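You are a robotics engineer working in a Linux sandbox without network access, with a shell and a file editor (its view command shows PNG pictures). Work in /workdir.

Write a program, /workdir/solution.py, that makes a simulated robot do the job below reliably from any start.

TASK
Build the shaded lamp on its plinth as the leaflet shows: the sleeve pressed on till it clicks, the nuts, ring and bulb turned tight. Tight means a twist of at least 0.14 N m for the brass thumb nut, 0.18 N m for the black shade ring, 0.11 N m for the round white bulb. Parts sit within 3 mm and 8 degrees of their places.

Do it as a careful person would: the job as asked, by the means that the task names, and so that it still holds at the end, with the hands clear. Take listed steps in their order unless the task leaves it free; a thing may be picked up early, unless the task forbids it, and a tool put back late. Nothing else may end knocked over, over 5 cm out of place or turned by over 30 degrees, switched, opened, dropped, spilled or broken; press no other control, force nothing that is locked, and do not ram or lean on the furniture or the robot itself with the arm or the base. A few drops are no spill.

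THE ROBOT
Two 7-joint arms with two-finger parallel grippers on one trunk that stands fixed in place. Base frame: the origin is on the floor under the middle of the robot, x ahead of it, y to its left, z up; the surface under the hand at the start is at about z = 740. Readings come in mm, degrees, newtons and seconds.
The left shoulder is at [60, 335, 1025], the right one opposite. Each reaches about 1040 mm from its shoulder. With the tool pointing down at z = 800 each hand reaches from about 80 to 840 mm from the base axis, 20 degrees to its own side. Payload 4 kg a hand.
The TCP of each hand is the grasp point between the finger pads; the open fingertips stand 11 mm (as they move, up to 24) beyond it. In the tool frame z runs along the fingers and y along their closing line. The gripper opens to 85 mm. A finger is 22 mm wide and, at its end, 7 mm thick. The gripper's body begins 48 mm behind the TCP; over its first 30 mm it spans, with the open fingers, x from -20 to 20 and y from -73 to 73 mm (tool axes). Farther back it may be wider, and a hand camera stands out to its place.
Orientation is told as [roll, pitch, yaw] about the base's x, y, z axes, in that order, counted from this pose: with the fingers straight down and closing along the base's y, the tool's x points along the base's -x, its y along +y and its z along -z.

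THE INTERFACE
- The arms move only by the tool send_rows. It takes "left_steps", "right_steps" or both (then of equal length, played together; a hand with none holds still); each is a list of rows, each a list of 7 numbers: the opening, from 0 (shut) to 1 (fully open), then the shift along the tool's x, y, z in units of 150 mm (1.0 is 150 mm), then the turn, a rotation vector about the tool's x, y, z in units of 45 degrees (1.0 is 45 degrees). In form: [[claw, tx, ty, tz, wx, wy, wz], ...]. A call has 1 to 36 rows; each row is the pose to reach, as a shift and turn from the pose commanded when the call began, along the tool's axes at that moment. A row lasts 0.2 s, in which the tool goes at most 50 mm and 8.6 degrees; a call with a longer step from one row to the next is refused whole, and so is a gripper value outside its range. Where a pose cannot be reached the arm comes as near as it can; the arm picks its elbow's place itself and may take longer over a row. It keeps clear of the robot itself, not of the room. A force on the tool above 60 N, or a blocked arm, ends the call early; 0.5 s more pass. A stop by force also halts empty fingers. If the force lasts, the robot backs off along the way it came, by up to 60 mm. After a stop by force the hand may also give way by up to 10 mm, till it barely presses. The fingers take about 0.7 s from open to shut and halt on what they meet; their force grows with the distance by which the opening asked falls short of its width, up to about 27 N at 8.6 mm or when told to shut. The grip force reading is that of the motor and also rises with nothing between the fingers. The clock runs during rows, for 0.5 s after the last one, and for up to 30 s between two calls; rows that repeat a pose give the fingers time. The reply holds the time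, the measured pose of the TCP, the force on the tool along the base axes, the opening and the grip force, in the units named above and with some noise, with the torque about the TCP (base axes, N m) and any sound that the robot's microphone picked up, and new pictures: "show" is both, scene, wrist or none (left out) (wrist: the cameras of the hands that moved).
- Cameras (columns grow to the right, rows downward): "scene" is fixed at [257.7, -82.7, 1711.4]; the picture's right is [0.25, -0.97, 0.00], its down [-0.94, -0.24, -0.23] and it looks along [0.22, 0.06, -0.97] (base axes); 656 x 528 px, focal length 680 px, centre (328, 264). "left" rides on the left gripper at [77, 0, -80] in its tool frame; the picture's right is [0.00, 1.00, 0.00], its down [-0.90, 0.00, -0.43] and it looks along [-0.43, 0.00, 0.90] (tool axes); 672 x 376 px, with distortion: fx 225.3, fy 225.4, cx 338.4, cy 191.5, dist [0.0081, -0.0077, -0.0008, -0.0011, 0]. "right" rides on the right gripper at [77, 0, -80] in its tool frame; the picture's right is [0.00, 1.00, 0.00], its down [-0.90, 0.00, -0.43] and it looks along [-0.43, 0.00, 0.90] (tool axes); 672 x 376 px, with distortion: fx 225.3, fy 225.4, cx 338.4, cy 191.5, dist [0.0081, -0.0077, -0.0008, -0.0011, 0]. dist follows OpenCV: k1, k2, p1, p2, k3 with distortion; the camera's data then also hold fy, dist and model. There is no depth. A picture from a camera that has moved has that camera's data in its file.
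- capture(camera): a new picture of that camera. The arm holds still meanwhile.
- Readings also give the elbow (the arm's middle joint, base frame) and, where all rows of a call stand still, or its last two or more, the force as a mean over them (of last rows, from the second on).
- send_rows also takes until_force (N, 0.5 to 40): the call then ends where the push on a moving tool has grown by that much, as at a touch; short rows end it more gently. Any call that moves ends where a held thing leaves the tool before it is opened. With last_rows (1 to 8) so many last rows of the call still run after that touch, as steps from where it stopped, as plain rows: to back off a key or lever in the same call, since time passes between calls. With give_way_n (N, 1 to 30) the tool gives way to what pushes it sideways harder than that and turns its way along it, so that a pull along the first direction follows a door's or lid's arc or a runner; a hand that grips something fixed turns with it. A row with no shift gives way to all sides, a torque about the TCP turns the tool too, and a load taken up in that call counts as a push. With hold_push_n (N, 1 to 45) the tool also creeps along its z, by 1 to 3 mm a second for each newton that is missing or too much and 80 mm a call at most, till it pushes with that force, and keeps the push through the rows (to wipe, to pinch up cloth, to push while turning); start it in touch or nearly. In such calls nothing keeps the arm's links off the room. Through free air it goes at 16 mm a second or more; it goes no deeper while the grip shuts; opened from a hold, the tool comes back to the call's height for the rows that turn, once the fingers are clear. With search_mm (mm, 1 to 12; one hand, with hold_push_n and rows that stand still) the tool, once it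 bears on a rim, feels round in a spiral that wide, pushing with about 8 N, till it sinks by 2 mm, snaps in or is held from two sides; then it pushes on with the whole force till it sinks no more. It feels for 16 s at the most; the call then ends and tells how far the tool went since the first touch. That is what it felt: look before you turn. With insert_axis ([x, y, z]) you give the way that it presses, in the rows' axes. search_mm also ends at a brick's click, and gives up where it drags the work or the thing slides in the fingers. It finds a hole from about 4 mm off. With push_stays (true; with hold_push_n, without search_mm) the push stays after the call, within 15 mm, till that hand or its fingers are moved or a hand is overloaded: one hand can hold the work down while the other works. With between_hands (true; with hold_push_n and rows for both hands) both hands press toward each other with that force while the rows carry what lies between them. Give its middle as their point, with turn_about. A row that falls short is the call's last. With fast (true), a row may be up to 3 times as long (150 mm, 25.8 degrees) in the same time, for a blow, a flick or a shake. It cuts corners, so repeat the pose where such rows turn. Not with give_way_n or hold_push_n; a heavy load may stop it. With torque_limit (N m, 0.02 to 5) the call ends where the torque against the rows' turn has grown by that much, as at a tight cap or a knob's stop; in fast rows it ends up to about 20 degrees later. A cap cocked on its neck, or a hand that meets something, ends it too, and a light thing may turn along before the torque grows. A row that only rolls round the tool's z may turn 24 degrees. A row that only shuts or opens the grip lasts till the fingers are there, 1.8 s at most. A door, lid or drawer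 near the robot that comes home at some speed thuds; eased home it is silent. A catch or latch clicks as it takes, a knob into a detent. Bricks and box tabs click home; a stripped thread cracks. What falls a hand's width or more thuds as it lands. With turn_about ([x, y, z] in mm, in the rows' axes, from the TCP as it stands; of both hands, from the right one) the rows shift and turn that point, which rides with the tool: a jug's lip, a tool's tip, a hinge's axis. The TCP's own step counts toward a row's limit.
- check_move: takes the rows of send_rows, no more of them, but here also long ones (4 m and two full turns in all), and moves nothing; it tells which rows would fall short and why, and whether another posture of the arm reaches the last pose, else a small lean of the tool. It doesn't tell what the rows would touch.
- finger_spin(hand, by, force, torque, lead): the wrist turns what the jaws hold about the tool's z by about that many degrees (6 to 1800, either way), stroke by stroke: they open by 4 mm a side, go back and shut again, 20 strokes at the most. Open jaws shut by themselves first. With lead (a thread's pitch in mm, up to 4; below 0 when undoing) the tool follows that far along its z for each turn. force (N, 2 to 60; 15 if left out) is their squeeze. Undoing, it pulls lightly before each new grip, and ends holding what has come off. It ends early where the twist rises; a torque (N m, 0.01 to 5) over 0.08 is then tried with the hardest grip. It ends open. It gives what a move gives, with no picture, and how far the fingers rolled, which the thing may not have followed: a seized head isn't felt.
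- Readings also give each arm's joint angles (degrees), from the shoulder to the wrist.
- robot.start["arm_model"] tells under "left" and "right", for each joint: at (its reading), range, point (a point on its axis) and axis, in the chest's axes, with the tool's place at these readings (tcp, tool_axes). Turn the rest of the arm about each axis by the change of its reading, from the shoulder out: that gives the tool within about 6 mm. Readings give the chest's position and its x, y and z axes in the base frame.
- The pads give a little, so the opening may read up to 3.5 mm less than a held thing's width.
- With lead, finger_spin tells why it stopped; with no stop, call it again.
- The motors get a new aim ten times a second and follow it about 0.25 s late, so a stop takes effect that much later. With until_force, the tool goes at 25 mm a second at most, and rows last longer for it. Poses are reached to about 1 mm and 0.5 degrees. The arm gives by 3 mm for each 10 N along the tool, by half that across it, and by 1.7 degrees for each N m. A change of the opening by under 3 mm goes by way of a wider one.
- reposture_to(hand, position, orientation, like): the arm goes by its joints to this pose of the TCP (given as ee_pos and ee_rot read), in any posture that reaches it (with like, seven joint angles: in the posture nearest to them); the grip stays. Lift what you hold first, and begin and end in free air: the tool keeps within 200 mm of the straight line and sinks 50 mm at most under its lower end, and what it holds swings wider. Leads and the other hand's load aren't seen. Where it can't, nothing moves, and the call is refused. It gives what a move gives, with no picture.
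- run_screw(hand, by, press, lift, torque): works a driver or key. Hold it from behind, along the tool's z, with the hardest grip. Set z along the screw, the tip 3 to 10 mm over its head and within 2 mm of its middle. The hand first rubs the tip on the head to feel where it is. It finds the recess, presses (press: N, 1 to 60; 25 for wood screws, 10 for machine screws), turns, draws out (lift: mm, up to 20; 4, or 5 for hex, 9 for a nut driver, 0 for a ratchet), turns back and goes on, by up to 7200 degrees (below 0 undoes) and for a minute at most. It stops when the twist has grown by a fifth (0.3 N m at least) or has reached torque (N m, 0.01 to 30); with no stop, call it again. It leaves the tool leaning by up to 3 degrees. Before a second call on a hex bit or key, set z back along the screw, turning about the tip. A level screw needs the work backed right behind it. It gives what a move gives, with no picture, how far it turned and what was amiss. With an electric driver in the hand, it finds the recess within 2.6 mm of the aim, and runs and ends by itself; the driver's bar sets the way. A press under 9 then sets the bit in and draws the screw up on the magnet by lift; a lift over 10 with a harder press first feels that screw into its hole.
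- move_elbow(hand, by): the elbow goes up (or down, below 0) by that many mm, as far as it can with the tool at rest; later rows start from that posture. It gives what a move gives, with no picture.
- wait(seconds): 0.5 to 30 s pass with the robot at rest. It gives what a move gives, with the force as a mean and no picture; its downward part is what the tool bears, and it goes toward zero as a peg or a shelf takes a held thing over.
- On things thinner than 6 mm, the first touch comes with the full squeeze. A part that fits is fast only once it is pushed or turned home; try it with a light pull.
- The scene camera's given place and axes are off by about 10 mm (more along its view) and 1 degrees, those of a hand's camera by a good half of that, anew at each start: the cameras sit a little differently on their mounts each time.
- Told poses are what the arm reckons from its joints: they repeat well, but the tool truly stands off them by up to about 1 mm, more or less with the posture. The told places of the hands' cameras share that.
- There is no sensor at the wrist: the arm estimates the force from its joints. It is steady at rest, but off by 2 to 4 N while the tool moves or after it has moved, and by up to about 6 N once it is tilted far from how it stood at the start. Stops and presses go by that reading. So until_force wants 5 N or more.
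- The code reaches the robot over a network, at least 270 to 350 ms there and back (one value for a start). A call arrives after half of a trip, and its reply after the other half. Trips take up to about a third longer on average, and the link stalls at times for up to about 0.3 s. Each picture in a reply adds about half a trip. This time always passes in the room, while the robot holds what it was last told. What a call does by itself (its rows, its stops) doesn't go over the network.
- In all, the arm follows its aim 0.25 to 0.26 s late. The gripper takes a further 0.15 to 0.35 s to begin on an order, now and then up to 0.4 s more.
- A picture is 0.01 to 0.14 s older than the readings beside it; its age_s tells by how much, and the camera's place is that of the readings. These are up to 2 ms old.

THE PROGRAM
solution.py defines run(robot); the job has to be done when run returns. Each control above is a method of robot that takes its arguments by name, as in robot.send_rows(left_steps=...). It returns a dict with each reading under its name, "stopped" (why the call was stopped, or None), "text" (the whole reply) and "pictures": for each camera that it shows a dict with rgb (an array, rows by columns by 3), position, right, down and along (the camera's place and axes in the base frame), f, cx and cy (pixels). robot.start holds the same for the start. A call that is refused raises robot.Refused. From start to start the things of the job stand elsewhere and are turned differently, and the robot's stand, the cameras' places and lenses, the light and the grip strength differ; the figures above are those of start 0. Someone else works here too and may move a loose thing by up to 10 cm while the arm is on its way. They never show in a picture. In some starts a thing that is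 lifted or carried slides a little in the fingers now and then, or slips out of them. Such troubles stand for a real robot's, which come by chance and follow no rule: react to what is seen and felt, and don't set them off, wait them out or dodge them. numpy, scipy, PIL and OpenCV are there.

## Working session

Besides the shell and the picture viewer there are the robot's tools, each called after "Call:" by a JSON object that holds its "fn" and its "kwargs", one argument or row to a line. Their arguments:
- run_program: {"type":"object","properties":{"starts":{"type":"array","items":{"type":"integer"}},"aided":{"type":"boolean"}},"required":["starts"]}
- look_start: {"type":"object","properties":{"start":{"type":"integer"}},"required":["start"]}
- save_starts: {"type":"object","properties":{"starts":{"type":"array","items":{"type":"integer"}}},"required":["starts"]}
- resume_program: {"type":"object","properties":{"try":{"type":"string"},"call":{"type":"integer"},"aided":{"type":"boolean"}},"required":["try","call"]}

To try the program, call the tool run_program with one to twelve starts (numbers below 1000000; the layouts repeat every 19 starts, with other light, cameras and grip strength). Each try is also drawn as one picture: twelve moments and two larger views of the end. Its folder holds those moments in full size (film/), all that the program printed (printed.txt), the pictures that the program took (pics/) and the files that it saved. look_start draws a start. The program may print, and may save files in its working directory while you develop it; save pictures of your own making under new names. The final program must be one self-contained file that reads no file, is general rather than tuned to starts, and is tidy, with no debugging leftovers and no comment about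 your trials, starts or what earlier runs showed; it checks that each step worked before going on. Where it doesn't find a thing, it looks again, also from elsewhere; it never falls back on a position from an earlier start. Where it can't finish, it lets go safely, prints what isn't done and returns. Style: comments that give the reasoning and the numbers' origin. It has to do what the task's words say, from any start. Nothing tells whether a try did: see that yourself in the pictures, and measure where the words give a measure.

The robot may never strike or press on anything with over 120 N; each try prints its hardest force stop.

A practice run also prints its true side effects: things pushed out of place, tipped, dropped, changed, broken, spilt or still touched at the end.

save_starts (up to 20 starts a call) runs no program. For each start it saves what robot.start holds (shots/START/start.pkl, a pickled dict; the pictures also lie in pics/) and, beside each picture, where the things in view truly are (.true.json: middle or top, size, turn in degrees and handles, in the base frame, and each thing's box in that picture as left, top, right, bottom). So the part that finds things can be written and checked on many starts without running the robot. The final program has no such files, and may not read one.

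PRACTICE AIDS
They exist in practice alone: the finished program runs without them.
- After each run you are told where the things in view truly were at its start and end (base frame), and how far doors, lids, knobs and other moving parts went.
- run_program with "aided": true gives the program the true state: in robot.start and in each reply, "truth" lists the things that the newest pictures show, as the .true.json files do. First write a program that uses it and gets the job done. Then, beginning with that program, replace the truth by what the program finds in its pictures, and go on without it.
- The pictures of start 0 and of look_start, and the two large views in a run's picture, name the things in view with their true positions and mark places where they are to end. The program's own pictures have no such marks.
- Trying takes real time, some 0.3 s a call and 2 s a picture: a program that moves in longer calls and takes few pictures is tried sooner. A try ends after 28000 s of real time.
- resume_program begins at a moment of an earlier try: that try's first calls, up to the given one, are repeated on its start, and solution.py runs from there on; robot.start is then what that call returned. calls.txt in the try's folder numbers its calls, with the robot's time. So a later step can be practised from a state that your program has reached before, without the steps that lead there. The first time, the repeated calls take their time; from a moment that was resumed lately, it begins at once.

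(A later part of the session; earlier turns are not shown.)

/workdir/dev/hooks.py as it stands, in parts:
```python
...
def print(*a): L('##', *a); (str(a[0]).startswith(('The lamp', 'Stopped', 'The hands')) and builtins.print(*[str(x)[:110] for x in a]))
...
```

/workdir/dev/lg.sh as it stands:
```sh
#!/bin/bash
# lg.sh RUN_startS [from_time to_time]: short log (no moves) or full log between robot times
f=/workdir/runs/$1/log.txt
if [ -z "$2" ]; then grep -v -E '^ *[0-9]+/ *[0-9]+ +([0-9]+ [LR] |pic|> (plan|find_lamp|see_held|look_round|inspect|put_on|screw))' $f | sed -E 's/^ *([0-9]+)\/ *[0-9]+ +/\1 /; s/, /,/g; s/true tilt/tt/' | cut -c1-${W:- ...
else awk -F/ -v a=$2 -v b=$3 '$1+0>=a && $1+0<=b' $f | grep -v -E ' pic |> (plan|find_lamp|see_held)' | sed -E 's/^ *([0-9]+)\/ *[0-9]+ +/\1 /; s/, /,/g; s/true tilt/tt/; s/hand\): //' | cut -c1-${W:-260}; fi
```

View /workdir/w/a.png

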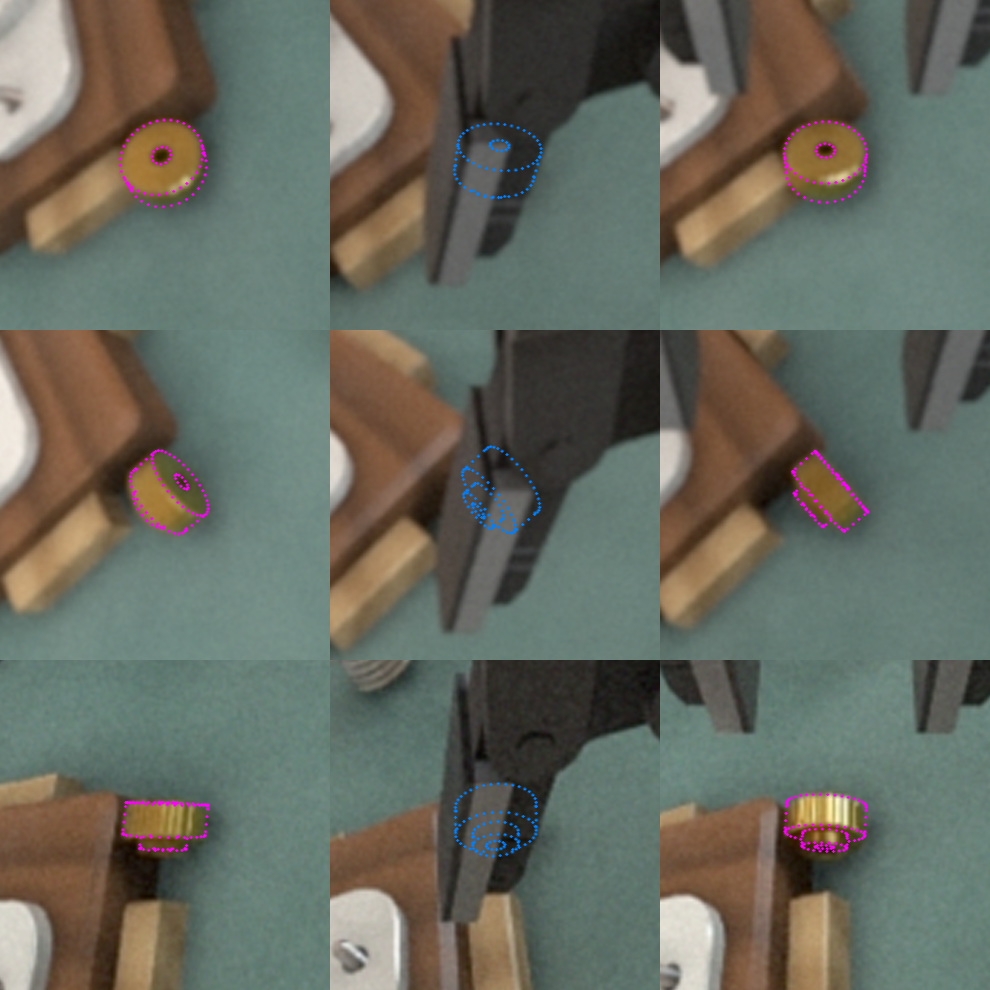

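```bash
cd /workdir && grep -n "mount" runs/048_start226/log.txt | head -20; W=250 dev/lg.sh 048_start226 | grep -v "^[0-9]* off" | sed -n '/=== mount thumb nut/,/=== mount insert/p' | awk '!/check/ || c++<6' | head -120
```

```text
46:  52/ 239  < survey board [375.0, -40.5, 740.0] mounts [[9.1, 1.9, 4.1, -0.2, -0.6, -0.6], [0.9, -0.4, -8.0, -0.1, -0.1, 0.2]] plinth [425.3, -40.4, 752.2]
47:  52/ 239 === mount holder at call 34
91: 125/ 331 === mount thumb nut at call 63
252: 410/ 930 === mount thumb nut at call 187
301: 485/1047 === mount thumb nut at call 221
325: 513/1092 === mount thumb nut at call 234
348: 541/1138 === mount thumb nut at call 247
372: 572/1190 === mount thumb nut at call 260
513: 754/1536 === mount thumb nut at call 375
762:1112/2242 === mount insert at call 587
808:1154/2305 === mount sleeve at call 616
852:1194/2366 === mount shade at call 645
880:1229/2417 === mount shade at call 664
926:1272/2477 === mount shade ring at call 692
1005:1404/2692    752 L 23  [424.8, -39.8, 832.4] [-0.2, 0.1, 83.0] F [-0.6, -3.2, -0.1] Tz 0.12 w 55.2 10.4 j [52, 38] row 13 (left hand): the torque grew by the amount asked; cmd is now the measured one 
1014:1416/2710    760 L 23  [424.7, -39.7, 832.7] [0.1, 0.0, 70.1] F [-1.8, -3.3, -0.5] Tz 0.19 w 54.5 7.0 j [53, 48] row 4 (left hand): the torque grew by the amount asked; cmd is now the measured one 
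1023:1427/2728    768 L 23  [425.0, -39.7, 832.3] [0.1, 0.0, 64.4] F [-1.3, -1.3, -0.2] Tz 0.01 w 54.7 13.9 j [53, 53] row 2 (left hand): the torque grew by the amount asked; cmd is now the measured one 
1043:1441/2749 === mount bulb at call 780
125 === mount thumb nut at call 63
125 > pick_up thumb nut
125 < plan right final False lean 0 grasp [-8.0,0.0,31.0] open 40 picktilt 41 posture [-111.9,65.8,-7.5,498.7] -> [315.0,-40.4,752.0] tilt 0 posture [-88.9,37.7,-26.8,400.6]
149 locate thumb nut (87,87) [240.9,200.8,749.0] tilt 42 | err [-0.1,0.8,1.0] tt 37 1.0s
149 < plan right final False lean 30 grasp [-3.6,0.0,30.2] open 40 picktilt 12 posture [-103.0,50.6,-30.4,533.7] -> [315.0,-40.4,752.0] tilt 0 posture [-61.4,43.5,-43.5,447.7]
168 locate thumb nut (87,87) [241.5,200.7,748.7] tilt 42 | err [0.5,0.7,0.7] tt 37 1.3s
168 < plan right final False lean 20 grasp [-7.9,0.0,29.6] open 40 picktilt 23 posture [-99.5,58.9,-25.5,538.0] -> [315.0,-40.4,752.0] tilt 0 posture [-54.7,51.6,-49.6,474.2]
187 > set_down
191 < see_held moved [0.0,-0.3,0.4] 0.0deg shares [0.85,0.18,0.56,0.72] [315.1,-40.5,777.2] tilt 0 | err [1.1,-0.5,0.2] tt 6
198 > pick_up thumb nut
198 < plan right final True lean 0 grasp [0.0,0.0,29.0] open 40 picktilt 0 posture [-90.5,37.1,-26.1,395.8] -> [424.4,-85.2,780.2] tilt 0 posture [8.3,45.2,-35.4,451.6]
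206 locate thumb nut (87,87) [313.3,-40.0,758.0] tilt 0 | err [-0.7,0.0,0.0] tt 0 1.5s
206 < plan right final True lean 0 grasp [0.0,0.0,29.0] open 40 picktilt 0 posture [-91.0,36.9,-25.9,394.3] -> [424.4,-85.2,780.2] tilt 0 posture [8.3,45.2,-35.4,451.6]
222 < see_held moved [-0.0,-0.4,0.6] 0.0deg shares [0.72,0.2,0.71,0.71] [424.5,-84.8,810.9] tilt 0 | err [-0.5,-0.8,-0.1] tt 0
222 < find_lamp plinth moved [0.3,0.3,0.0] 0.03deg share 0.45 n 927 [424.9,-39.9,769.7] tilt 0 | err [-0.1,0.1,0.7] tt 0
239 < find_lamp plinth moved [0.4,0.6,-0.0] 0.17deg share 0.48 n 1016 [425.3,-39.4,769.7] tilt 0 | err [0.3,-0.4,0.7] tt 0
239 < inspect left 4.5 shares [0.25,0.56,0.57] [425.3,-84.4,790.7] tilt 0 | err [-0.7,0.6,-0.3] tt 0
245 > find_axis thumb nut
259 < find_axis [425.1  -85.22] was [425.3,-84.4,784.7] z 783.6 share 0.37 [425.1,-85.2,789.6] tilt 0 | err [-0.9,-0.2,-1.4] tt 0
403 < screw tight True left -0.3
410 < find_lamp plinth moved [0.0,-0.5,0.0] 1.38deg share 0.55 n 968 [425.3,-39.8,769.7] tilt 0 | err [0.3,0.2,0.7] tt 0
410 < inspect left -0.5 shares [0.63,0.62,0.59] [424.2,-84.8,785.7] tilt 0 | err [0.2,1.2,-0.3] tt 0
410 ## The thumb nut is on.
410 === mount thumb nut at call 187
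410 > pick_up thumb nut
410 < plan right final False lean 50 grasp [-21.2,0.0,15.4] open 40 picktilt 39 posture [131.8,58.4,-57.9,507.9] -> [313.7,-39.6,759.0] tilt 15 posture [13.2,65.5,-21.3,406.3]
429 locate thumb nut (87,87) NONE 1.8s
451 locate thumb nut (137,192) [239.1,22.3,750.5] tilt 77 | err [-1.9,0.3,0.5] tt 90 1.1s
451 < plan right final False lean 40 grasp [13.5,0.0,24.1] open 40 picktilt 37 posture [12.1,63.5,-11.5,377.8] -> [316.4,-41.2,753.5] tilt 15 posture [111.0,39.9,-39.8,436.3]
475 ! pick_up the right arm fell short
475 ## The thumb nut is not on yet: the right arm fell short.
475 > recover
476 > straighten
485 === mount thumb nut at call 221
485 > pick_up thumb nut
485 check ["right hand would fall short: row 11 (row 11: the arm would meet the robot's body; short by 6.0 mm and 1.0 degrees; another posture of the arm reaches the last pose)"]
485 check ["right hand would fall short: row 11 (row 11: the arm would meet the robot's body; short by 6.0 mm and 1.0 degrees; another posture of the arm reaches the last pose)"]
485 check ["right hand would fall short: row 11 (row 11: the arm would meet the robot's body; short by 6.0 mm and 1.0 degrees; another posture of the arm reaches the last pose)"]
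485 < plan right final False lean 40 grasp [17.8,0.0,23.0] open 40 picktilt 37 posture [12.7,63.6,-11.8,377.5] -> [316.4,-41.2,753.5] tilt 15 posture [111.4,40.3,-40.3,438.4]
504 ! pick_up the right arm fell short
504 ## The thumb nut is not on yet: the right arm fell short.
504 > recover
505 > straighten
513 === mount thumb nut at call 234
513 > pick_up thumb nut
513 check ["right hand would fall short: row 11 (row 11: the arm would meet the robot's body; short by 6.0 mm and 1.0 degrees; another posture of the arm reaches the last pose)"]
513 check ["right hand would fall short: row 11 (row 11: the arm would meet the robot's body; short by 6.0 mm and 1.0 degrees; another posture of the arm reaches the last pose)"]
513 check ["right hand would fall short: row 11 (row 11: the arm would meet the robot's body; short by 6.0 mm and 1.0 degrees; another posture of the arm reaches the last pose)"]
513 < plan right final False lean 40 grasp [17.8,0.0,23.0] open 40 picktilt 37 posture [12.7,63.6,-11.8,377.5] -> [316.4,-41.2,753.5] tilt 15 posture [111.4,40.3,-40.3,438.4]
531 ! pick_up the right arm fell short
531 ## The thumb nut is not on yet: the right arm fell short.
531 > recover
532 > straighten
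541 === mount thumb nut at call 247
541 > pick_up thumb nut
541 < plan right final False lean 40 grasp [17.8,0.0,23.0] open 40 picktilt 37 posture [12.7,63.6,-11.8,377.5] -> [316.4,-41.2,753.5] tilt 15 posture [111.4,40.3,-40.3,438.4]
563 ! pick_up the right arm fell short
563 ## The thumb nut is not on yet: the right arm fell short.
563 > recover
564 > straighten
572 === mount thumb nut at call 260
572 > pick_up thumb nut
590 < plan left final False lean 50 grasp [13.5,0.0,24.6] open 40 picktilt 27 posture [-14.6,50.8,-0.8,299.2] -> [316.4,-39.6,753.5] tilt 15 posture [-119.9,50.6,-49.7,507.1]
612 locate thumb nut (87,87) [240.5,22.2,750.0] tilt 89 | err [-0.5,0.2,0.0] tt 90 1.1s
628 < plan left final False lean 60 grasp [19.9,0.0,19.5] open 40 picktilt 29 posture [-12.4,53.1,0.0,296.9] -> [316.4,-39.6,754.1] tilt 15 posture [-129.4,58.9,-55.2,531.8]
640 locate thumb nut (87,87) [240.8,21.8,750.2] tilt 91 | err [-0.2,-0.2,0.2] tt 90 0.9s
654 < plan left final False lean 60 grasp [19.9,0.0,19.5] open 40 picktilt 31 posture [-9.3,55.1,2.9,287.4] -> [316.4,-39.6,754.1] tilt 15 posture [-129.4,58.9,-55.2,531.8]
680 locate thumb nut (87,87) [239.9,21.6,751.3] tilt 91 | err [-1.1,-0.4,1.3] tt 90 1.2s
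698 < plan None
717 ! pick_up neither hand can get at the thumb nut
717 ## The thumb nut is not on yet: neither hand can get at the thumb nut.
717 > recover
717 > straighten
722 > make_room thumb nut
722 > pick_up sleeve
722 < plan left final False lean 20 grasp [5.1,0.0,45.1] open 57 picktilt 10 posture [-100.3,41.4,-26.0,319.6] -> [305.0,-40.4,752.0] tilt 0 posture [-97.8,43.1,-42.6,474.6]
733 locate sleeve (87,87) [230.9,120.3,765.2] tilt 18 | err [-0.1,-0.7,0.2] tt 19 0.9s
733 < plan left final False lean 20 grasp [5.1,0.0,45.1] open 57 picktilt 10 posture [-100.5,41.3,-27.2,325.0] -> [305.0,-40.4,752.0] tilt 0 posture [-97.8,43.1,-42.6,474.6]
744 > set_down
747 < see_held moved [-0.0,0.3,0.7] 0.0deg shares [0.74,0.47,0.54,0.58] [304.1,-40.2,791.3] tilt 0 | err [0.1,-0.2,-0.7] tt 1
754 === mount thumb nut at call 375
754 > pick_up thumb nut
767 < plan left final False lean 70 grasp [17.0,0.0,22.7] open 40 picktilt 21 posture [-24.7,44.4,-2.7,304.0] -> [331.3,-104.7,753.5] tilt 15 posture [-130.5,70.8,-59.4,596.8]
795 locate thumb nut (87,87) [240.5,21.7,750.5] tilt 90 | err [-0.5,-0.3,0.5] tt 90 1.0s
808 < plan left final False lean 70 grasp [17.0,0.0,22.7] open 40 picktilt 20 posture [-26.2,43.4,-1.8,301.3] -> [331.3,-104.7,753.5] tilt 15 posture [-130.5,70.8,-59.4,596.8]
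834 locate thumb nut (87,87) [240.7,21.6,750.6] tilt 90 | err [-0.3,-0.4,0.6] tt 90 0.8s
845 < plan right final False lean 60 grasp [19.9,0.0,19.5] open 40 picktilt 30 posture [17.7,58.6,-14.5,383.8] -> [336.5,28.8,754.5] tilt 15 posture [129.2,59.2,-55.5,534.4]
871 locate thumb nut (87,87) [240.8,21.5,750.6] tilt 91 | err [-0.2,-0.5,0.6] tt 90 0.9s
871 < plan right final False lean 60 grasp [17.9,0.0,23.0] open 40 picktilt 31 posture [16.3,59.3,-13.9,382.5] -> [336.5,28.8,753.9] tilt 15 posture [129.1,59.0,-55.2,532.8]
890 > set_down
893 < see_held moved [-0.0,-0.5,-0.0] 0.0deg shares [0.79,0.66,0.79,0.79] [335.1,29.3,780.0] tilt 15 | err [0.1,-0.7,-1.0] tt 14
900 > pick_up thumb nut
900 < plan right final False lean 0 grasp [0.0,0.0,29.0] open 40 picktilt 15 posture [40.3,52.0,-28.0,458.2] -> [375.2,74.5,752.0] tilt 0 posture [39.6,49.1,-39.2,520.9]
910 locate thumb nut (87,87) [337.4,28.6,758.0] tilt 0 | err [0.4,-0.4,0.0] tt 0 1.1s
910 < plan right final True lean 0 grasp [0.0,0.0,29.0] open 40 picktilt 0 posture [64.3,43.1,-32.9,462.0] -> [426.4,5.2,780.2] tilt 0 posture [49.1,50.7,-40.9,508.7]
925 < see_held moved [0.0,-0.4,0.7] 0.0deg shares [0.77,0.21,0.76,0.74] [426.1,4.7,811.1] tilt 0 | err [0.1,-1.3,0.1] tt 1
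925 < find_lamp plinth moved [-1.6,0.1,0.0] 0.29deg share 0.39 n 578 [423.8,-39.8,769.7] tilt 0 | err [-1.2,0.2,0.7] tt 0
942 < find_lamp plinth moved [0.4,0.3,-0.0] 0.60deg share 0.50 n 776 [424.2,-39.5,769.7] tilt 0 | err [-0.8,-0.5,0.7] tt 0
942 < inspect left 4.9 shares [0.59,0.58,0.59] [425.0,5.5,791.1] tilt 0 | err [-1.0,-1.5,0.1] tt 0
948 > find_axis thumb nut
960 < find_axis [425.48   5.97] was [425.0,5.5,785.1] z 784.6 share 0.60 [425.5,6.0,790.6] tilt 0 | err [-0.5,-1.0,-0.4] tt 0
1105 < screw tight True left -0.3
1112 < find_lamp plinth moved [1.3,-0.6,0.0] 0.30deg share 0.49 n 902 [425.5,-40.1,769.7] tilt 0 | err [0.5,-0.1,0.7] tt 0
1112 < inspect left 0.0 shares [0.58,0.58,0.58] [426.6,4.9,786.2] tilt 0 | err [0.6,-1.1,0.2] tt 0
1112 ## The thumb nut is on.
1112 === mount insert at call 587
```

```bash
cd /workdir && W=250 dev/lg.sh 048_start206 | grep -v check | grep -v "^[0-9]* off" | awk '$1>300 && $1<620' | head -70
```

```text
349 < screw tight True left -0.3
356 < find_lamp plinth moved [-0.4,0.6,0.0] 1.28deg share 0.64 n 846 [525.2,9.1,770.5] tilt 0 | err [0.2,-0.9,1.5] tt 0
356 < inspect left -0.9 shares [0.69,0.68,0.22] [524.3,-35.9,786.1] tilt 0 | err [0.3,0.1,0.1] tt 0
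356 ## The thumb nut is on.
356 === mount thumb nut at call 162
356 > pick_up thumb nut
356 < plan left final False lean 40 grasp [-10.4,0.0,26.7] open 40 picktilt 9 posture [87.3,44.9,-30.0,396.3] -> [430.1,69.7,752.2] tilt 0 posture [57.1,45.3,-42.5,486.2]
376 locate thumb nut (87,87) [341.9,115.9,748.7] tilt 39 | err [0.9,-1.1,0.7] tt 39 0.9s
376 < plan left final False lean 30 grasp [-7.0,0.0,28.2] open 40 picktilt 13 posture [108.1,43.2,-19.3,359.0] -> [430.1,69.7,752.0] tilt 0 posture [54.8,61.1,-61.1,545.5]
395 > set_down
398 < see_held moved [0.0,0.3,-0.2] 0.0deg shares [0.73,0.21,0.2,0.7] [429.8,68.7,777.9] tilt 0 | err [0.8,-0.3,-0.1] tt 1
405 > pick_up thumb nut
405 < plan left final True lean 0 grasp [0.0,0.0,29.0] open 40 picktilt 0 posture [97.1,43.3,-33.1,462.1] -> [526.1,54.1,781.0] tilt 0 posture [-22.4,55.5,-45.5,552.3]
413 locate thumb nut (87,87) [429.5,68.5,758.0] tilt 0 | err [0.5,-0.5,-0.0] tt 0 1.2s
413 < plan left final True lean 0 grasp [0.0,0.0,29.0] open 40 picktilt 0 posture [99.1,43.0,-32.7,460.2] -> [526.1,54.1,781.0] tilt 0 posture [-22.4,55.5,-45.5,552.3]
430 < see_held moved [0.0,0.2,0.5] 0.0deg shares [0.74,0.21,0.75,0.74] [526.1,54.4,811.4] tilt 0 | err [0.1,0.4,-0.6] tt 0
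430 < find_lamp plinth moved [0.1,-0.0,0.0] 0.00deg share 0.57 n 810 [525.3,9.1,770.5] tilt 0 | err [0.3,-0.9,1.5] tt 0
447 < find_lamp plinth moved [0.0,0.3,0.0] 0.07deg share 0.63 n 905 [525.3,9.4,770.5] tilt 0 | err [0.3,-0.6,1.5] tt 0
447 locate thumb nut (87,87) [530.9,35.5,791.8] tilt 119 | err [-0.1,-0.5,0.8] tt 120 0.6s
447 < inspect left None shares [0.26,0.38,0.49] [530.9,35.5,791.8] tilt 119 | err [-0.1,-0.5,0.8] tt 120
447 ## The thumb nut is not on yet: the thumb nut is not on its seat.
447 > recover
449 > straighten
458 === mount thumb nut at call 212
458 > pick_up thumb nut
458 < plan left final False lean 120 grasp [18.2,0.0,-4.5] open 40 picktilt 1 posture [-26.8,56.5,-47.1,564.4] -> [433.2,74.8,762.5] tilt 90 posture [-108.6,39.9,-39.5,472.9]
488 locate thumb nut (87,87) [530.6,35.3,791.5] tilt 119 | err [-0.4,-0.7,0.5] tt 120 0.8s
488 < plan left final False lean 110 grasp [18.4,0.0,-4.9] open 40 picktilt 16 posture [-30.2,83.0,-69.7,651.5] -> [435.4,72.6,762.5] tilt 90 posture [-115.7,53.3,-52.1,518.8]
524 > set_down
528 < see_held moved [0.0,0.6,-0.7] 0.0deg shares [0.62,0.43,0.61,0.64] [429.8,69.3,784.2] tilt 90 | err [-0.2,-0.7,1.2] tt 92
535 > pick_up thumb nut
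535 < plan left final False lean 50 grasp [16.1,0.0,21.5] open 40 picktilt 40 posture [-19.6,66.7,-9.1,410.0] -> [426.1,-44.0,754.4] tilt 15 posture [-107.3,40.1,-38.3,512.2]
557 locate thumb nut (87,87) [432.7,66.7,762.3] tilt 95 | err [-0.3,-0.3,0.3] tt 90 0.8s
557 < plan left final False lean 60 grasp [18.2,0.0,18.5] open 40 picktilt 35 posture [-25.1,63.6,-13.1,425.3] -> [451.1,-88.9,756.6] tilt 15 posture [-116.9,48.5,-41.9,559.4]
577 > set_down
581 < see_held moved [-2.8,0.4,2.5] 0.0deg shares [0.49,0.55,0.55,0.55] [449.9,-90.2,778.6] tilt 15 | err [-0.1,-0.2,-3.4] tt 10
587 > pick_up thumb nut
587 < plan left final False lean 0 grasp [0.0,0.0,29.0] open 40 picktilt 15 posture [-57.6,69.9,-45.2,609.1] -> [430.1,69.7,752.0] tilt 0 posture [-52.4,42.9,-32.7,460.0]
597 locate thumb nut (87,87) [449.9,-88.3,758.0] tilt 0 | err [-0.1,-0.3,-0.0] tt 0 1.3s
597 < plan left final True lean 0 grasp [0.0,0.0,29.0] open 40 picktilt 0 posture [-66.5,56.0,-45.8,579.2] -> [526.3,54.4,781.0] tilt 0 posture [-52.5,55.5,-45.5,552.2]
613 < see_held moved [0.0,0.3,0.4] 0.0deg shares [0.66,0.24,0.63,0.62] [526.5,54.6,812.3] tilt 0 | err [-0.5,-0.4,0.3] tt 1
613 < find_lamp plinth moved [-0.2,-0.0,0.0] 0.05deg share 0.54 n 852 [525.1,9.4,770.5] tilt 0 | err [0.1,-0.6,1.5] tt 0
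```

```bash
cd /workdir && dev/lg.sh 048_start206 425 448; echo; dev/lg.sh 048_start226 451 476 | cut -c1-300; echo; grep -h "robot's body\|check \[" runs/04[578]_*/log.txt | sed -E 's/.*check //; s/[0-9]+(\.[0-9]+)?/N/g' | sort | uniq -c | sort -rn | head -20
```

```text
426 192 L 16  [463.4,38.5,834.1] [0.2,-0.1,103.8] F [-2.1,-1.0,-0.7] Tz -0.21 w 20.3 30.3 j [49,35]  
428 194 L 4  [535.8,69.9,834.0] [-0.2,0.1,103.8] F [-2.7,-0.4,-0.7] Tz -0.09 w 20.3 29.8 j [54,42]  
430 196 L 1  [526.1,54.7,834.2] [-0.3,0.0,103.8] F [-0.9,-1.0,-1.7] Tz -0.14 w 20.3 29.6 j [53,40]  
430 < see_held moved [0.0,0.2,0.5] 0.0deg shares [0.74,0.21,0.75,0.74] [526.1,54.4,811.4] tilt 0 | err [0.1,0.4,-0.6] tt 0
430 < find_lamp plinth moved [0.1,-0.0,0.0] 0.00deg share 0.57 n 810 [525.3,9.1,770.5] tilt 0 | err [0.3,-0.9,1.5] tt 0
431 198 L 1  [526.1,53.8,820.7] [-0.3,0.0,103.8] F [-1.4,-0.2,-0.1] Tz 0.03 w 20.3 29.3 j [52,40]  
433 199 L 5 f6 [526.1,53.6,815.4] [-0.3,0.0,103.8] F [-3.2,0.1,4.3] Tz 0.1 w 20.3 30.1 j [51,40]  
433 off [-0.2,-0.8,3.3]
436 200 L 10  [527.0,53.7,815.2] [-0.1,0.2,103.8] F [-3.5,-0.5,8.3] Tz 0.08 w 20.3 29.0 j [51,40]  
436 off [0.7,-0.7,4.6]
438 201 L 1  [527.1,53.7,815.2] [0.1,0.0,103.8] F [-2.7,-1.8,0.1] Tz 0.01 w 29.5 0.1 j [52,40]  
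438 off [0.8,-0.7,4.6]
440 202 L 4  [527.6,53.3,850.2] [0.0,0.0,103.8] F [0.0,-1.9,0.4] Tz -0.09 w 29.5 0.1 j [56,40]  
440 > inspect thumb nut
442 203 L 1  [527.2,53.4,850.0] [0.1,0.0,103.8] F [-0.4,-2.1,-0.1] Tz -0.1 w 60.5 0.0 j [56,40]  
443 204 L 2  [588.9,70.8,846.8] [0.2,0.0,104.9] F [-0.7,-1.4,-0.6] Tz -0.07 w 60.5 0.1 j [62,44]  
445 206 L 4  [463.0,37.7,848.1] [-0.2,0.1,104.8] F [-1.5,-1.4,0.1] Tz -0.07 w 60.5 0.2 j [50,33]  
447 208 L 2  [525.8,54.0,847.6] [0.2,0.0,104.8] F [-2.0,-0.2,-0.9] Tz -0.02 w 60.5 0.1 j [56,39]  
447 < find_lamp plinth moved [0.0,0.3,0.0] 0.07deg share 0.63 n 905 [525.3,9.4,770.5] tilt 0 | err [0.3,-0.6,1.5] tt 0
447 locate thumb nut (87,87) [530.9,35.5,791.8] tilt 119 | err [-0.1,-0.5,0.8] tt 120 0.6s
447 < inspect left None shares [0.26,0.38,0.49] [530.9,35.5,791.8] tilt 119 | err [-0.1,-0.5,0.8] tt 120
447 ## The thumb nut is not on yet: the thumb nut is not on its seat.
447 > recover

451 209 R 5  [298.0,-90.4,919.0] [-10.0,-5.1,169.8] F [-1.5,-1.2,1.1] Tz 0.01 w 85.1 0.0 j [43,-64]  
451 locate thumb nut (137,192) [239.1,22.3,750.5] tilt 77 | err [-1.9,0.3,0.5] tt 90 1.1s
451 < plan right final False lean 40 grasp [13.5,0.0,24.1] open 40 picktilt 37 posture [12.1,63.5,-11.5,377.8] -> [316.4,-41.2,753.5] tilt 15 posture [111.0,39.9,-39.8,436.3]
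465 212 R 1  [298.1,-90.5,919.1] [-10.0,-5.1,169.8] F [-0.7,-0.6,1.5] Tz -0.1 w 40.0 0.0 j [44,-64]  
470 213 R 21  [203.6,-46.4,828.9] [17.8,-25.1,-39.4] F [-1.3,-0.1,1.8] Tz 0.01 w 40.0 0.0 j [65,-19]  
472 214 R 4  [187.4,-38.7,813.4] [2.1,-35.7,-9.1] F [-1.0,0.4,1.4] Tz -0.06 w 40.0 0.1 j [74,0]  ["right hand out of reach,approached as far as the arm can: row 4 (row 4: the arm would meet the robot's body; short by 2.0 mm and 3.0 degrees)"]
472 off [1.8,-1.1,1.4]
474 216 R 4  [188.5,-27.5,814.9] [2.1,-35.7,-9.3] F [-0.8,-0.6,1.3] Tz -0.02 w 40.0 0.0 j [73,2]  ["right hand out of reach,approached as far as the arm can: row 1 (row 1: the arm would meet the robot's body; short by 22.0 mm and 0.0 degrees)"]
474 off [-10.2,-119.2,-6.8]
475 218 R 2  [188.5,-27.7,814.8] [2.2,-35.7,-9.2] F [-0.6,-0.6,1.1] Tz 0.03 w 40.0 0.2 j [73,2]  ["right hand out of reach,approached as far as the arm can: row 1 (row 1: the arm would meet the robot's body; short by 27.0 mm and 1.0 degrees)"]
475 off [-3.7,-54.7,2.8]
475 ! pick_up the right arm fell short
475 ## The thumb nut is not on yet: the right arm fell short.
475 > recover
476 219 R 1  [188.5,-27.7,814.8] [2.2,-35.7,-9.2] F [-0.8,-0.4,1.0] Tz -0.01 w 40.0 0.0 j [73,2]  
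476 > straighten

     54 ["right hand would fall short: row N (row N: the arm would meet the robot's body; short by N mm and N degrees; another posture of the arm reaches the last pose)"]
     41 ['right hand would fall short: row N, N, N (row N: the arm would meet the other arm; short by N mm and N degrees; another posture of the arm reaches the last pose)']
     39 ["right hand would fall short: row N, N, N (row N: the arm would meet the robot's body; short by N mm and N degrees; another posture of the arm reaches the last pos"]
     31 ['right hand would fall short: row N, N, N, N (row N: the arm would meet the other arm; short by N mm and N degrees; another posture of the arm reaches the last pose)']
     14 ['left hand would fall short: row N, N, N, N, N, N, N, N (row N: joint N at its end (N is at the shoulder); short by N mm and N degrees; another posture of th']
     14 ["right hand would fall short: row N, N, N, N, N (row N: the arm would meet the robot's body; short by N mm and N degrees; another posture of the arm reaches the last p"]
     11 ['left hand would fall short: row N, N, N, N, N, N, N, N, N (row N: joint N at its end (N is at the shoulder); short by N mm and N degrees; another posture of t']
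     11 ["right hand would fall short: row N, N, N, N, N (row N: the arm would meet the robot's body; short by N mm and N degrees; another posture of the arm reaches the"]
     10 ['left hand would fall short: row N, N, N, N, N, N, N, N (row N: joint N at its end (N is at the shoulder); short by N mm and N degrees; another posture of the a']
      8 ['right hand would fall short: row N, N (row N: joint N at its end (N is at the shoulder); short by N mm and N degrees; another posture of the arm reaches the last ']
      8 ['left hand would fall short: row N, N, N, N, N, N, N, N, N, N, N, N, N, N, N (row N: joint N at its end (N is at the shoulder); short by N mm and N d']
      8 ['left hand would fall short: row N, N, N, N (row N: joint N, N at its end (N is at the shoulder); short by N mm and N degrees; another posture of the arm reaches']
      7 ['right hand would fall short: row N, N, N, N, N, N (row N: joint N, N at its end (N is at the shoulder); short by N mm and N degrees; another posture of the ar']
      7 ["right hand would fall short: row N, N (row N: the arm would meet the robot's body; short by N mm and N degrees; another posture of the arm reaches the last pose)"]
      6 ['left hand would fall short: row N, N, N, N, N, N, N, N, N, N (row N: joint N at its end (N is at the shoulder); short by N mm and N degrees; another posture ']
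      6 ['left hand would fall short: row N, N, N, N (row N: joint N at its end (N is at the shoulder); short by N mm and N degrees; another posture of the arm reaches th']
      6  N/N    N R N  [N, -N, N] [N, -N, -N] F [-N, N, N] Tz -N w N N j [N, N]  ["right hand out of reach, approached as far as the arm can: row N (row N: the arm would meet the robot's body; short by N mm and N degrees)"]
      5 ['right hand would fall short: row N, N, N, N, N, N, N (row N: joint N, N at its end (N is at the shoulder); short by N mm and N degrees; another posture of th']
      5 ['left hand would fall short: row N, N, N, N, N, N, N, N, N, N, N (row N: joint N at its end (N is at the shoulder); short by N mm and N degrees; another postur']
      4 ['right hand would fall short: row N, N, N, N, N (row N: the arm would meet the other arm; short by N mm and N degrees; another posture of the arm reaches the la']
```

```bash
cd /workdir && grep -h "not on yet" runs/04[578]_*/log.txt | sed -E 's/.*## //; s/[0-9]+(\.[0-9]+)?/N/g' | cut -c1-140 | sort | uniq -c | sort -rn | head -40
```

```text
     11 The thumb nut is not on yet: the thumb nut is not to be seen.
      7 The insert is not on yet: the insert is not to be seen.
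      6 The thumb nut is not on yet: neither hand can get at the thumb nut.
      4 The thumb nut is not on yet: the right arm fell short.
      4 The thumb nut is not on yet: the fingers closed to N mm on the thumb nut.
      4 The thumb nut is not on yet: stopped in row N (right hand): the held thing left the tool; the commanded pose is now the measured one.
      4 The thumb nut is not on yet: stopped in row N (left hand): the held thing left the tool; the commanded pose is now the measured one.
      4 The bulb is not on yet: the sleeve's catch let go.
      4 The bulb is not on yet: the right arm fell short.
      3 The shade ring is not on yet: the shade ring is not to be seen.
      2 The thumb nut is not on yet: the thumb nut is not on its seat.
      2 The shade ring is not on yet: the shade ring is not yet tight.
      2 The shade ring is not on yet: stopped in row N (left hand): the held thing left the tool; the commanded pose is now the measured one.
      2 The insert is not on yet: the fingers closed to N mm on the insert.
      1 The sleeve is not on yet: stopped in row N (right hand): the held thing left the tool; the commanded pose is now the measured one.
      1 The shade ring is not on yet: stopped in row N (right hand): the held thing left the tool; the commanded pose is now the measured one.
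      1 The shade is not on yet: the shade does not go on.
      1 The shade is not on yet: the fingers closed to N mm on the shade.
      1 The shade is not on yet: stopped in row N (right hand): the held thing left the tool; the commanded pose is now the measured one.
      1 The insert is not on yet: the insert is not on its seat.
      1 The holder is not on yet: the holder does not go on.
      1 The holder is not on yet: the fingers closed to N mm on the holder.
      1 The holder is not on yet: stopped in row N (left hand): the held thing left the tool; the commanded pose is now the measured one.
```

```bash
cd /workdir && cat > w/nutput.py <<'E'
import re,glob,sys,numpy as np
V=r'\[([-\d., ]+)\]'
def vec(s): return np.array([float(x) for x in s.split(',')])
for f in sorted(sum((glob.glob(f'runs/{r}_*/log.txt') for r in sys.argv[1:]),[])):
    L=open(f).read().split('\n')
    for i,l in enumerate(L):
        if '> put_on thumb nut' not in l: continue
        tcp=None;out=[];held=None
        for m in L[i+1:i+60]:
            g=re.search(r'\d+ ([LR]) (\d+) (f\d+)? ?'+V+' '+V+' F '+V,m)
            if g:
                p=vec(g[4]); F=vec(g[6])
                if g[3]: out.append(f'touch z {p[2]-held[2]:.1f} xy {np.round(p[:2]-held[:2]-pl,1)}' if held is not None else '')
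                elif g[2]=='10' and out: out.append(f'stir z {p[2]-held[2]:.1f} F {F}')
                tcp=p
            g=re.search(r'see_held.* '+V+r' tilt \d+ \| err '+V,m)
            if g: held=tcp-(vec(g[1])-vec(g[2])); eh=vec(g[2])
            g=re.search(r'find_lamp.* '+V+r' tilt \d+ \| err '+V,m)
            if g and not out: pl=(vec(g[1])-vec(g[2]))[:2]; ep=vec(g[2]); 
            g=re.search(r'< inspect left (\S+)',m)
            if g: print(f[5:17],'eh',eh,'ep',ep,'d %.1f'%np.hypot(*(ep-eh)[:2]),*out,'left',g[1]); break
            if ' ! ' in m: break
E
python w/nutput.py 045 047 048 | sed -E 's/ xy \[[^]]*\]//; s/  +/ /g'
```

```text
045_start172 eh [-0.5 -0. 0.7] ep [0. 0.6 0.8] d 0.8 touch z 790.2 stir z 789.8 F [2.1 0.8 4.7] left 5.3
045_start173 eh [ 0.1 -0.7 -0.6] ep [ 0.1 -1.1 1.3] d 0.4 touch z 791.2 stir z 791.2 F [-1.4 2.2 5.6] left 4.0
045_start173 eh [-0.2 -0.3 0.2] ep [ 0. -0.3 1.3] d 0.2 touch z 790.1 stir z 790.0 F [-0.8 2.3 6.3] left 3.2
045_start174 eh [0.5 0.2 0.7] ep [ 0.8 -0.5 0.6] d 0.8 touch z 790.9 stir z 790.9 F [-2.5 0.1 4.6] left 5.4
045_start174 eh [ 0.5 0.2 -0.1] ep [1.1 0.5 0.6] d 0.7 touch z 791.4 stir z 791.4 F [-2.3 -0.8 5.5] left 5.2
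045_start175 eh [-0.7 0.1 0.3] ep [-0.6 0.5 0.9] d 0.4 touch z 790.3 stir z 790.2 F [-5.1 -1.4 5.6] left 4.3
045_start175 eh [-0.9 -0.2 0.3] ep [-1.1 0.7 0.9] d 0.9 touch z 790.7 stir z 790.6 F [-2.9 0.3 5.7] left 4.7
045_start176 eh [-0.6 -0.6 1. ] ep [ 0.1 -0.2 1.1] d 0.8 touch z 790.7 stir z 790.7 F [0.5 0.6 4.2] left 4.8
045_start176 eh [-0.5 -0.2 1. ] ep [-0.1 -0.8 1.1] d 0.7 touch z 790.3 stir z 790.3 F [-1.4 0.6 5.2] left 4.0
045_start178 eh [ 0.8 -0.8 -0.6] ep [ 0.6 -0.4 0.2] d 0.4 touch z 790.5 stir z 790.5 F [-1.8 -0.8 5.9] left 3.9
045_start178 eh [0.6 0.2 1.1] ep [-0.3 0.2 0.2] d 0.9 touch z 791.0 stir z 791.0 F [-1.8 1.3 2.1] left 5.8
045_start179 eh [ 0.1 -0.2 -1.5] ep [0.3 0.9 1.7] d 1.1 touch z 793.5 stir z 792.7 F [1.9 0.1 6.9] left None
045_start179 eh [-1. -0.2 -0.2] ep [-0.5 -0.5 1.7] d 0.6 touch z 790.9 stir z 790.8 F [-1.2 1.6 5.6] left 3.5
045_start179 eh [ 0. 0.2 -0.2] ep [-0.8 0.5 1.7] d 0.9 touch z 790.8 stir z 790.8 F [0.7 0.4 5.2] left 3.1
045_start181 eh [ 0.4 -0.4 1.1] ep [ 0.3 -0.1 0.8] d 0.3 touch z 790.7 stir z 790.8 F [-0.9 0.8 6.3] left 5.9
045_start181 eh [-0.2 -0.6 0.5] ep [-0.7 0.1 0.8] d 0.9 touch z 790.7 stir z 790.7 F [-3.8 -1.7 5.3] left 4.7
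045_start183 eh [0.1 0.4 0.1] ep [0.4 0.2 1.2] d 0.4 touch z 791.1 stir z 791.0 F [-0.6 -2.2 8.7] left 3.9
045_start183 eh [-0.3 0. 0.2] ep [0. 1. 1.2] d 1.0 touch z 790.7 stir z 790.6 F [ 0.5 -1.7 6.4] left 4.2
045_start187 eh [-0.2 -0.1 1.8] ep [0. 0.4 0.8] d 0.5 touch z 790.2 stir z 790.1 F [ 0. -1.1 3.9] left 3.9
045_start187 eh [ 0.2 -0.8 0.1] ep [-0.4 0.4 0.8] d 1.3 touch z 790.4 stir z 790.4 F [-1.3 -2.2 5.6] left 5.1
045_start188 eh [ 0. -0.9 0.1] ep [0.3 0.3 0.8] d 1.2 touch z 790.9 stir z 790.9 F [-0.7 -1.5 9.1] left 4.3
045_start188 eh [ 0.3 -1. 0.9] ep [-0.4 0.5 0.8] d 1.7 touch z 789.9 stir z 789.9 F [-1.8 0.5 10.2] left 4.9
045_start189 eh [ 0.1 -0.7 -0.9] ep [ 0.2 -0.5 0.2] d 0.2 touch z 790.8 stir z 790.7 F [-0.3 -0.4 3.2] left 5.1
045_start189 eh [-0.1 -0.2 -0.9] ep [-0.2 0.7 0.2] d 0.9 touch z 791.6 stir z 791.6 F [-3. -1.4 8.6] left 5.1
047_start190 eh [ 1.4 -0.4 0.9] ep [ 0.4 -0.4 0.3] d 1.0 touch z 790.0 stir z 789.8 F [ 0.7 -0.7 7.8] left 5.6
047_start190 eh [ 1.3 -1. -0.5] ep [ 1.2 -0.7 0.3] d 0.3 touch z 790.6 stir z 790.6 F [-2. -1.7 5.4] left 5.6
047_start195 eh [0.5 0.1 0.1] ep [ 0.3 -0.1 0.9] d 0.3 touch z 791.2 stir z 791.0 F [-3. 4. 4.7] left 5.0
047_start195 eh [-0.3 -0.5 0.5] ep [-0.1 -0.2 0.9] d 0.4 touch z 790.9 stir z 790.9 F [-1. 2.8 3.9] left 4.3
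047_start196 eh [ 0.7 -0.9 -0.3] ep [-0.1 -0.8 0.4] d 0.8 touch z 790.6 stir z 790.5 F [-4.3 -1.1 7.7] left 4.6
047_start196 eh [-0.1 -1.3 -0.8] ep [-0.4 -0. 0.4] d 1.3 touch z 791.1 stir z 791.0 F [-1.9 -1.5 7.5] left 5.1
047_start197 eh [-0.9 0.7 0.9] ep [-0.7 0.8 0.9] d 0.2 touch z 790.8 stir z 791.0 F [-2. -0.6 3.2] left 4.7
047_start197 eh [-1.1 0.8 -0.7] ep [-0.9 -0.8 0.9] d 1.6 touch z 790.9 stir z 790.9 F [0.9 1.4 4.3] left 5.2
047_start199 eh [0.1 0.1 0.2] ep [-0.2 -0. 1. ] d 0.3 touch z 790.4 stir z 790.4 F [-0.8 0.9 5.3] left 4.6
047_start199 eh [-0.8 -0.2 0.3] ep [-0. 0.2 1. ] d 0.9 touch z 790.8 stir z 790.7 F [-1.8 1. 6.5] left 4.0
047_start200 eh [-1.2 0.2 -0.7] ep [-0.5 -0.4 0.9] d 0.9 touch z 791.3 stir z 791.4 F [-2.9 -0.4 4.1] left 5.9
047_start200 eh [ 0.2 -0.3 -0.1] ep [-0.5 -0.2 0.9] d 0.7 touch z 790.9 stir z 790.9 F [-0.6 0.8 3.4] left 5.9
047_start201 eh [0.6 0. 0.4] ep [ 0.7 -0.2 0. ] d 0.2 touch z 790.7 stir z 790.7 F [ 1.3 -0.3 3.5] left 4.9
047_start201 eh [-0.9 0.9 1.1] ep [-0.6 1.2 0. ] d 0.4 touch z 790.1 stir z 790.1 F [ 0.1 -1. 6.3] left 5.0
047_start203 eh [ 0.1 -0.5 1. ] ep [-0.2 -0.3 0.4] d 0.4 touch z 790.4 stir z 790.3 F [ 2.9 -2.2 4.2] left 5.4
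047_start203 eh [ 0.8 -0.4 0.4] ep [-0.1 0.4 0.4] d 1.2 touch z 790.4 stir z 790.3 F [-0.6 -1.2 6.2] left 4.7
047_start204 eh [ 0.1 -1.5 1.4] ep [ 0.3 -0.3 1.2] d 1.2 touch z 790.7 stir z 790.7 F [2.9 2.2 2.7] left 5.8
047_start204 eh [ 0.5 -0.1 1.1] ep [ 0.7 -0.8 1.2] d 0.7 touch z 790.0 stir z 790.1 F [-1.2 6.3 6.6] left 5.2
047_start205 eh [ 0.3 0.3 -0.1] ep [0. 0.1 0.5] d 0.4 touch z 791.0 stir z 791.0 F [-0.4 0.6 1.6] left 5.0
047_start205 eh [-0.4 -0.6 -0.9] ep [0.1 0.8 0.5] d 1.5 touch z 791.2 stir z 791.1 F [-2.5 3.3 2.5] left 5.7
047_start206 eh [1.8 0.3 0.2] ep [1.6 0.8 1.3] d 0.5 touch z 790.6 stir z 790.6 F [-1.4 -2.1 3. ] left 4.1
047_start207 eh [0.3 0.9 0.1] ep [0.2 0.4 1.4] d 0.5 touch z 790.7 stir z 790.7 F [-1. -3.6 3.2] left 3.7
047_start207 eh [ 0.9 -0.4 -0. ] ep [0.6 0.8 1.4] d 1.2 touch z 790.1 stir z 790.1 F [ 0.1 -1. 4.5] left 4.1
048_start206 eh [ 0.3 -1.5 0.4] ep [ 0.1 -1.3 1.5] d 0.3 touch z 790.9 stir z 790.9 F [-3.3 1.2 6.6] left 4.5
048_start206 eh [ 0.1 0.4 -0.6] ep [ 0.3 -0.9 1.5] d 1.3 touch z 793.2 stir z 793.0 F [-3.5 -0.5 8.3] left None
048_start206 eh [-0.5 -0.4 0.3] ep [ 0.1 -0.6 1.5] d 0.6 touch z 790.3 stir z 790.2 F [-3.1 1.9 5.2] left 3.3
048_start210 eh [ 0.8 -0.2 0.6] ep [-0.3 -0.9 0.8] d 1.3 touch z 790.9 stir z 790.9 F [ 2.1 -1.7 4.3] left 4.9
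048_start210 eh [ 0.2 -0.6 0.3] ep [-0. -0.7 0.8] d 0.2 touch z 790.7 stir z 790.6 F [-1.7 -2.1 7.8] left 5.0
048_start211 eh [ 0.6 -0. -0.2] ep [ 0. -0.5 1.2] d 0.8 touch z 790.9 stir z 790.9 F [-1.1 1.1 6.4] left 5.0
048_start211 eh [0.2 0.6 0.5] ep [ 0.5 -0.7 1.2] d 1.3 touch z 790.3 stir z 790.3 F [-0.9 0.6 6.6] left 4.7
048_start212 eh [0.2 0.5 1. ] ep [-0.1 -0. 0.8] d 0.6 touch z 790.7 stir z 790.7 F [-0.1 0.3 2.4] left 4.4
048_start213 eh [ 0.1 -0. 0.3] ep [0.2 0.4 0.9] d 0.4 touch z 790.5 stir z 790.5 F [ 0.6 -0.4 2.5] left 4.6
048_start213 eh [-0.4 0.6 1.3] ep [0. 0.5 0.9] d 0.4 touch z 790.0 stir z 790.0 F [-1.7 1.1 1.5] left 4.2
048_start217 eh [-0.7 -0.3 0.4] ep [-0.4 0.1 1.1] d 0.5 touch z 791.1 stir z 791.1 F [-1.9 -0.6 7.5] left 4.9
048_start217 eh [-0.1 -0.7 0.7] ep [-0. 0.1 1.1] d 0.8 touch z 790.1 stir z 790.1 F [-1.7 0.6 3.6] left 4.4
048_start218 eh [-1. -0.3 0.8] ep [-0.7 0.6 1.1] d 0.9 touch z 790.6 stir z 790.6 F [-2.4 -0.1 6.8] left 4.4
048_start218 eh [-1.5 -0.3 1.2] ep [-0.7 -0.2 1.1] d 0.8 touch z 790.8 stir z 790.8 F [-3. 0.3 4.1] left 4.6
048_start221 eh [ 0.1 -0.3 1.1] ep [-0.2 0.1 1.2] d 0.5 touch z 790.2 stir z 789.9 F [ 1.1 -2.6 4.9] left 4.7
048_start221 eh [ 0.3 -1.1 -0.3] ep [-0. 0.2 1.2] d 1.3 touch z 790.8 stir z 790.7 F [ 1.3 -1.3 5.7] left 4.8
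048_start222 eh [ 0.6 -0.4 0.2] ep [0.1 0.2 1.4] d 0.8 touch z 791.1 stir z 791.1 F [0.4 1.7 5. ] left 4.0
048_start222 eh [ 1. -0.1 0.9] ep [ 0.2 -0. 1.4] d 0.8 touch z 790.6 stir z 790.6 F [-3.7 -0.7 4.4] left 4.5
048_start224 eh [-0. -0.1 -0. ] ep [0.4 0.2 0.6] d 0.5 touch z 790.7 stir z 790.6 F [-3.1 -3.4 6.4] left 4.8
048_start224 eh [ 1.4 -0.6 -1.7] ep [-0.5 1.3 0.6] d 2.7 touch z 790.4 stir z 790.6 F [-0.3 -3.9 0.3] left 4.4
048_start226 eh [-0.5 -0.8 -0.1] ep [-0.1 0.1 0.7] d 1.0 touch z 790.2 stir z 790.1 F [-1. -2.3 5.7] left 4.5
048_start226 eh [ 0.1 -1.3 0.1] ep [-1.2 0.2 0.7] d 2.0 touch z 789.9 stir z 789.9 F [-1.3 -1. 6.9] left 4.9
048_start227 eh [0.3 2.2 0.9] ep [-0.5 1.9 2. ] d 0.9 touch z 790.4 stir z 790.4 F [-2.5 -2.5 6.2] left 3.8
048_start227 eh [0. 1.6 0.4] ep [-0. 2.2 2. ] d 0.6 touch z 790.8 stir z 790.7 F [-0.3 -1.3 6.5] left 2.7
```

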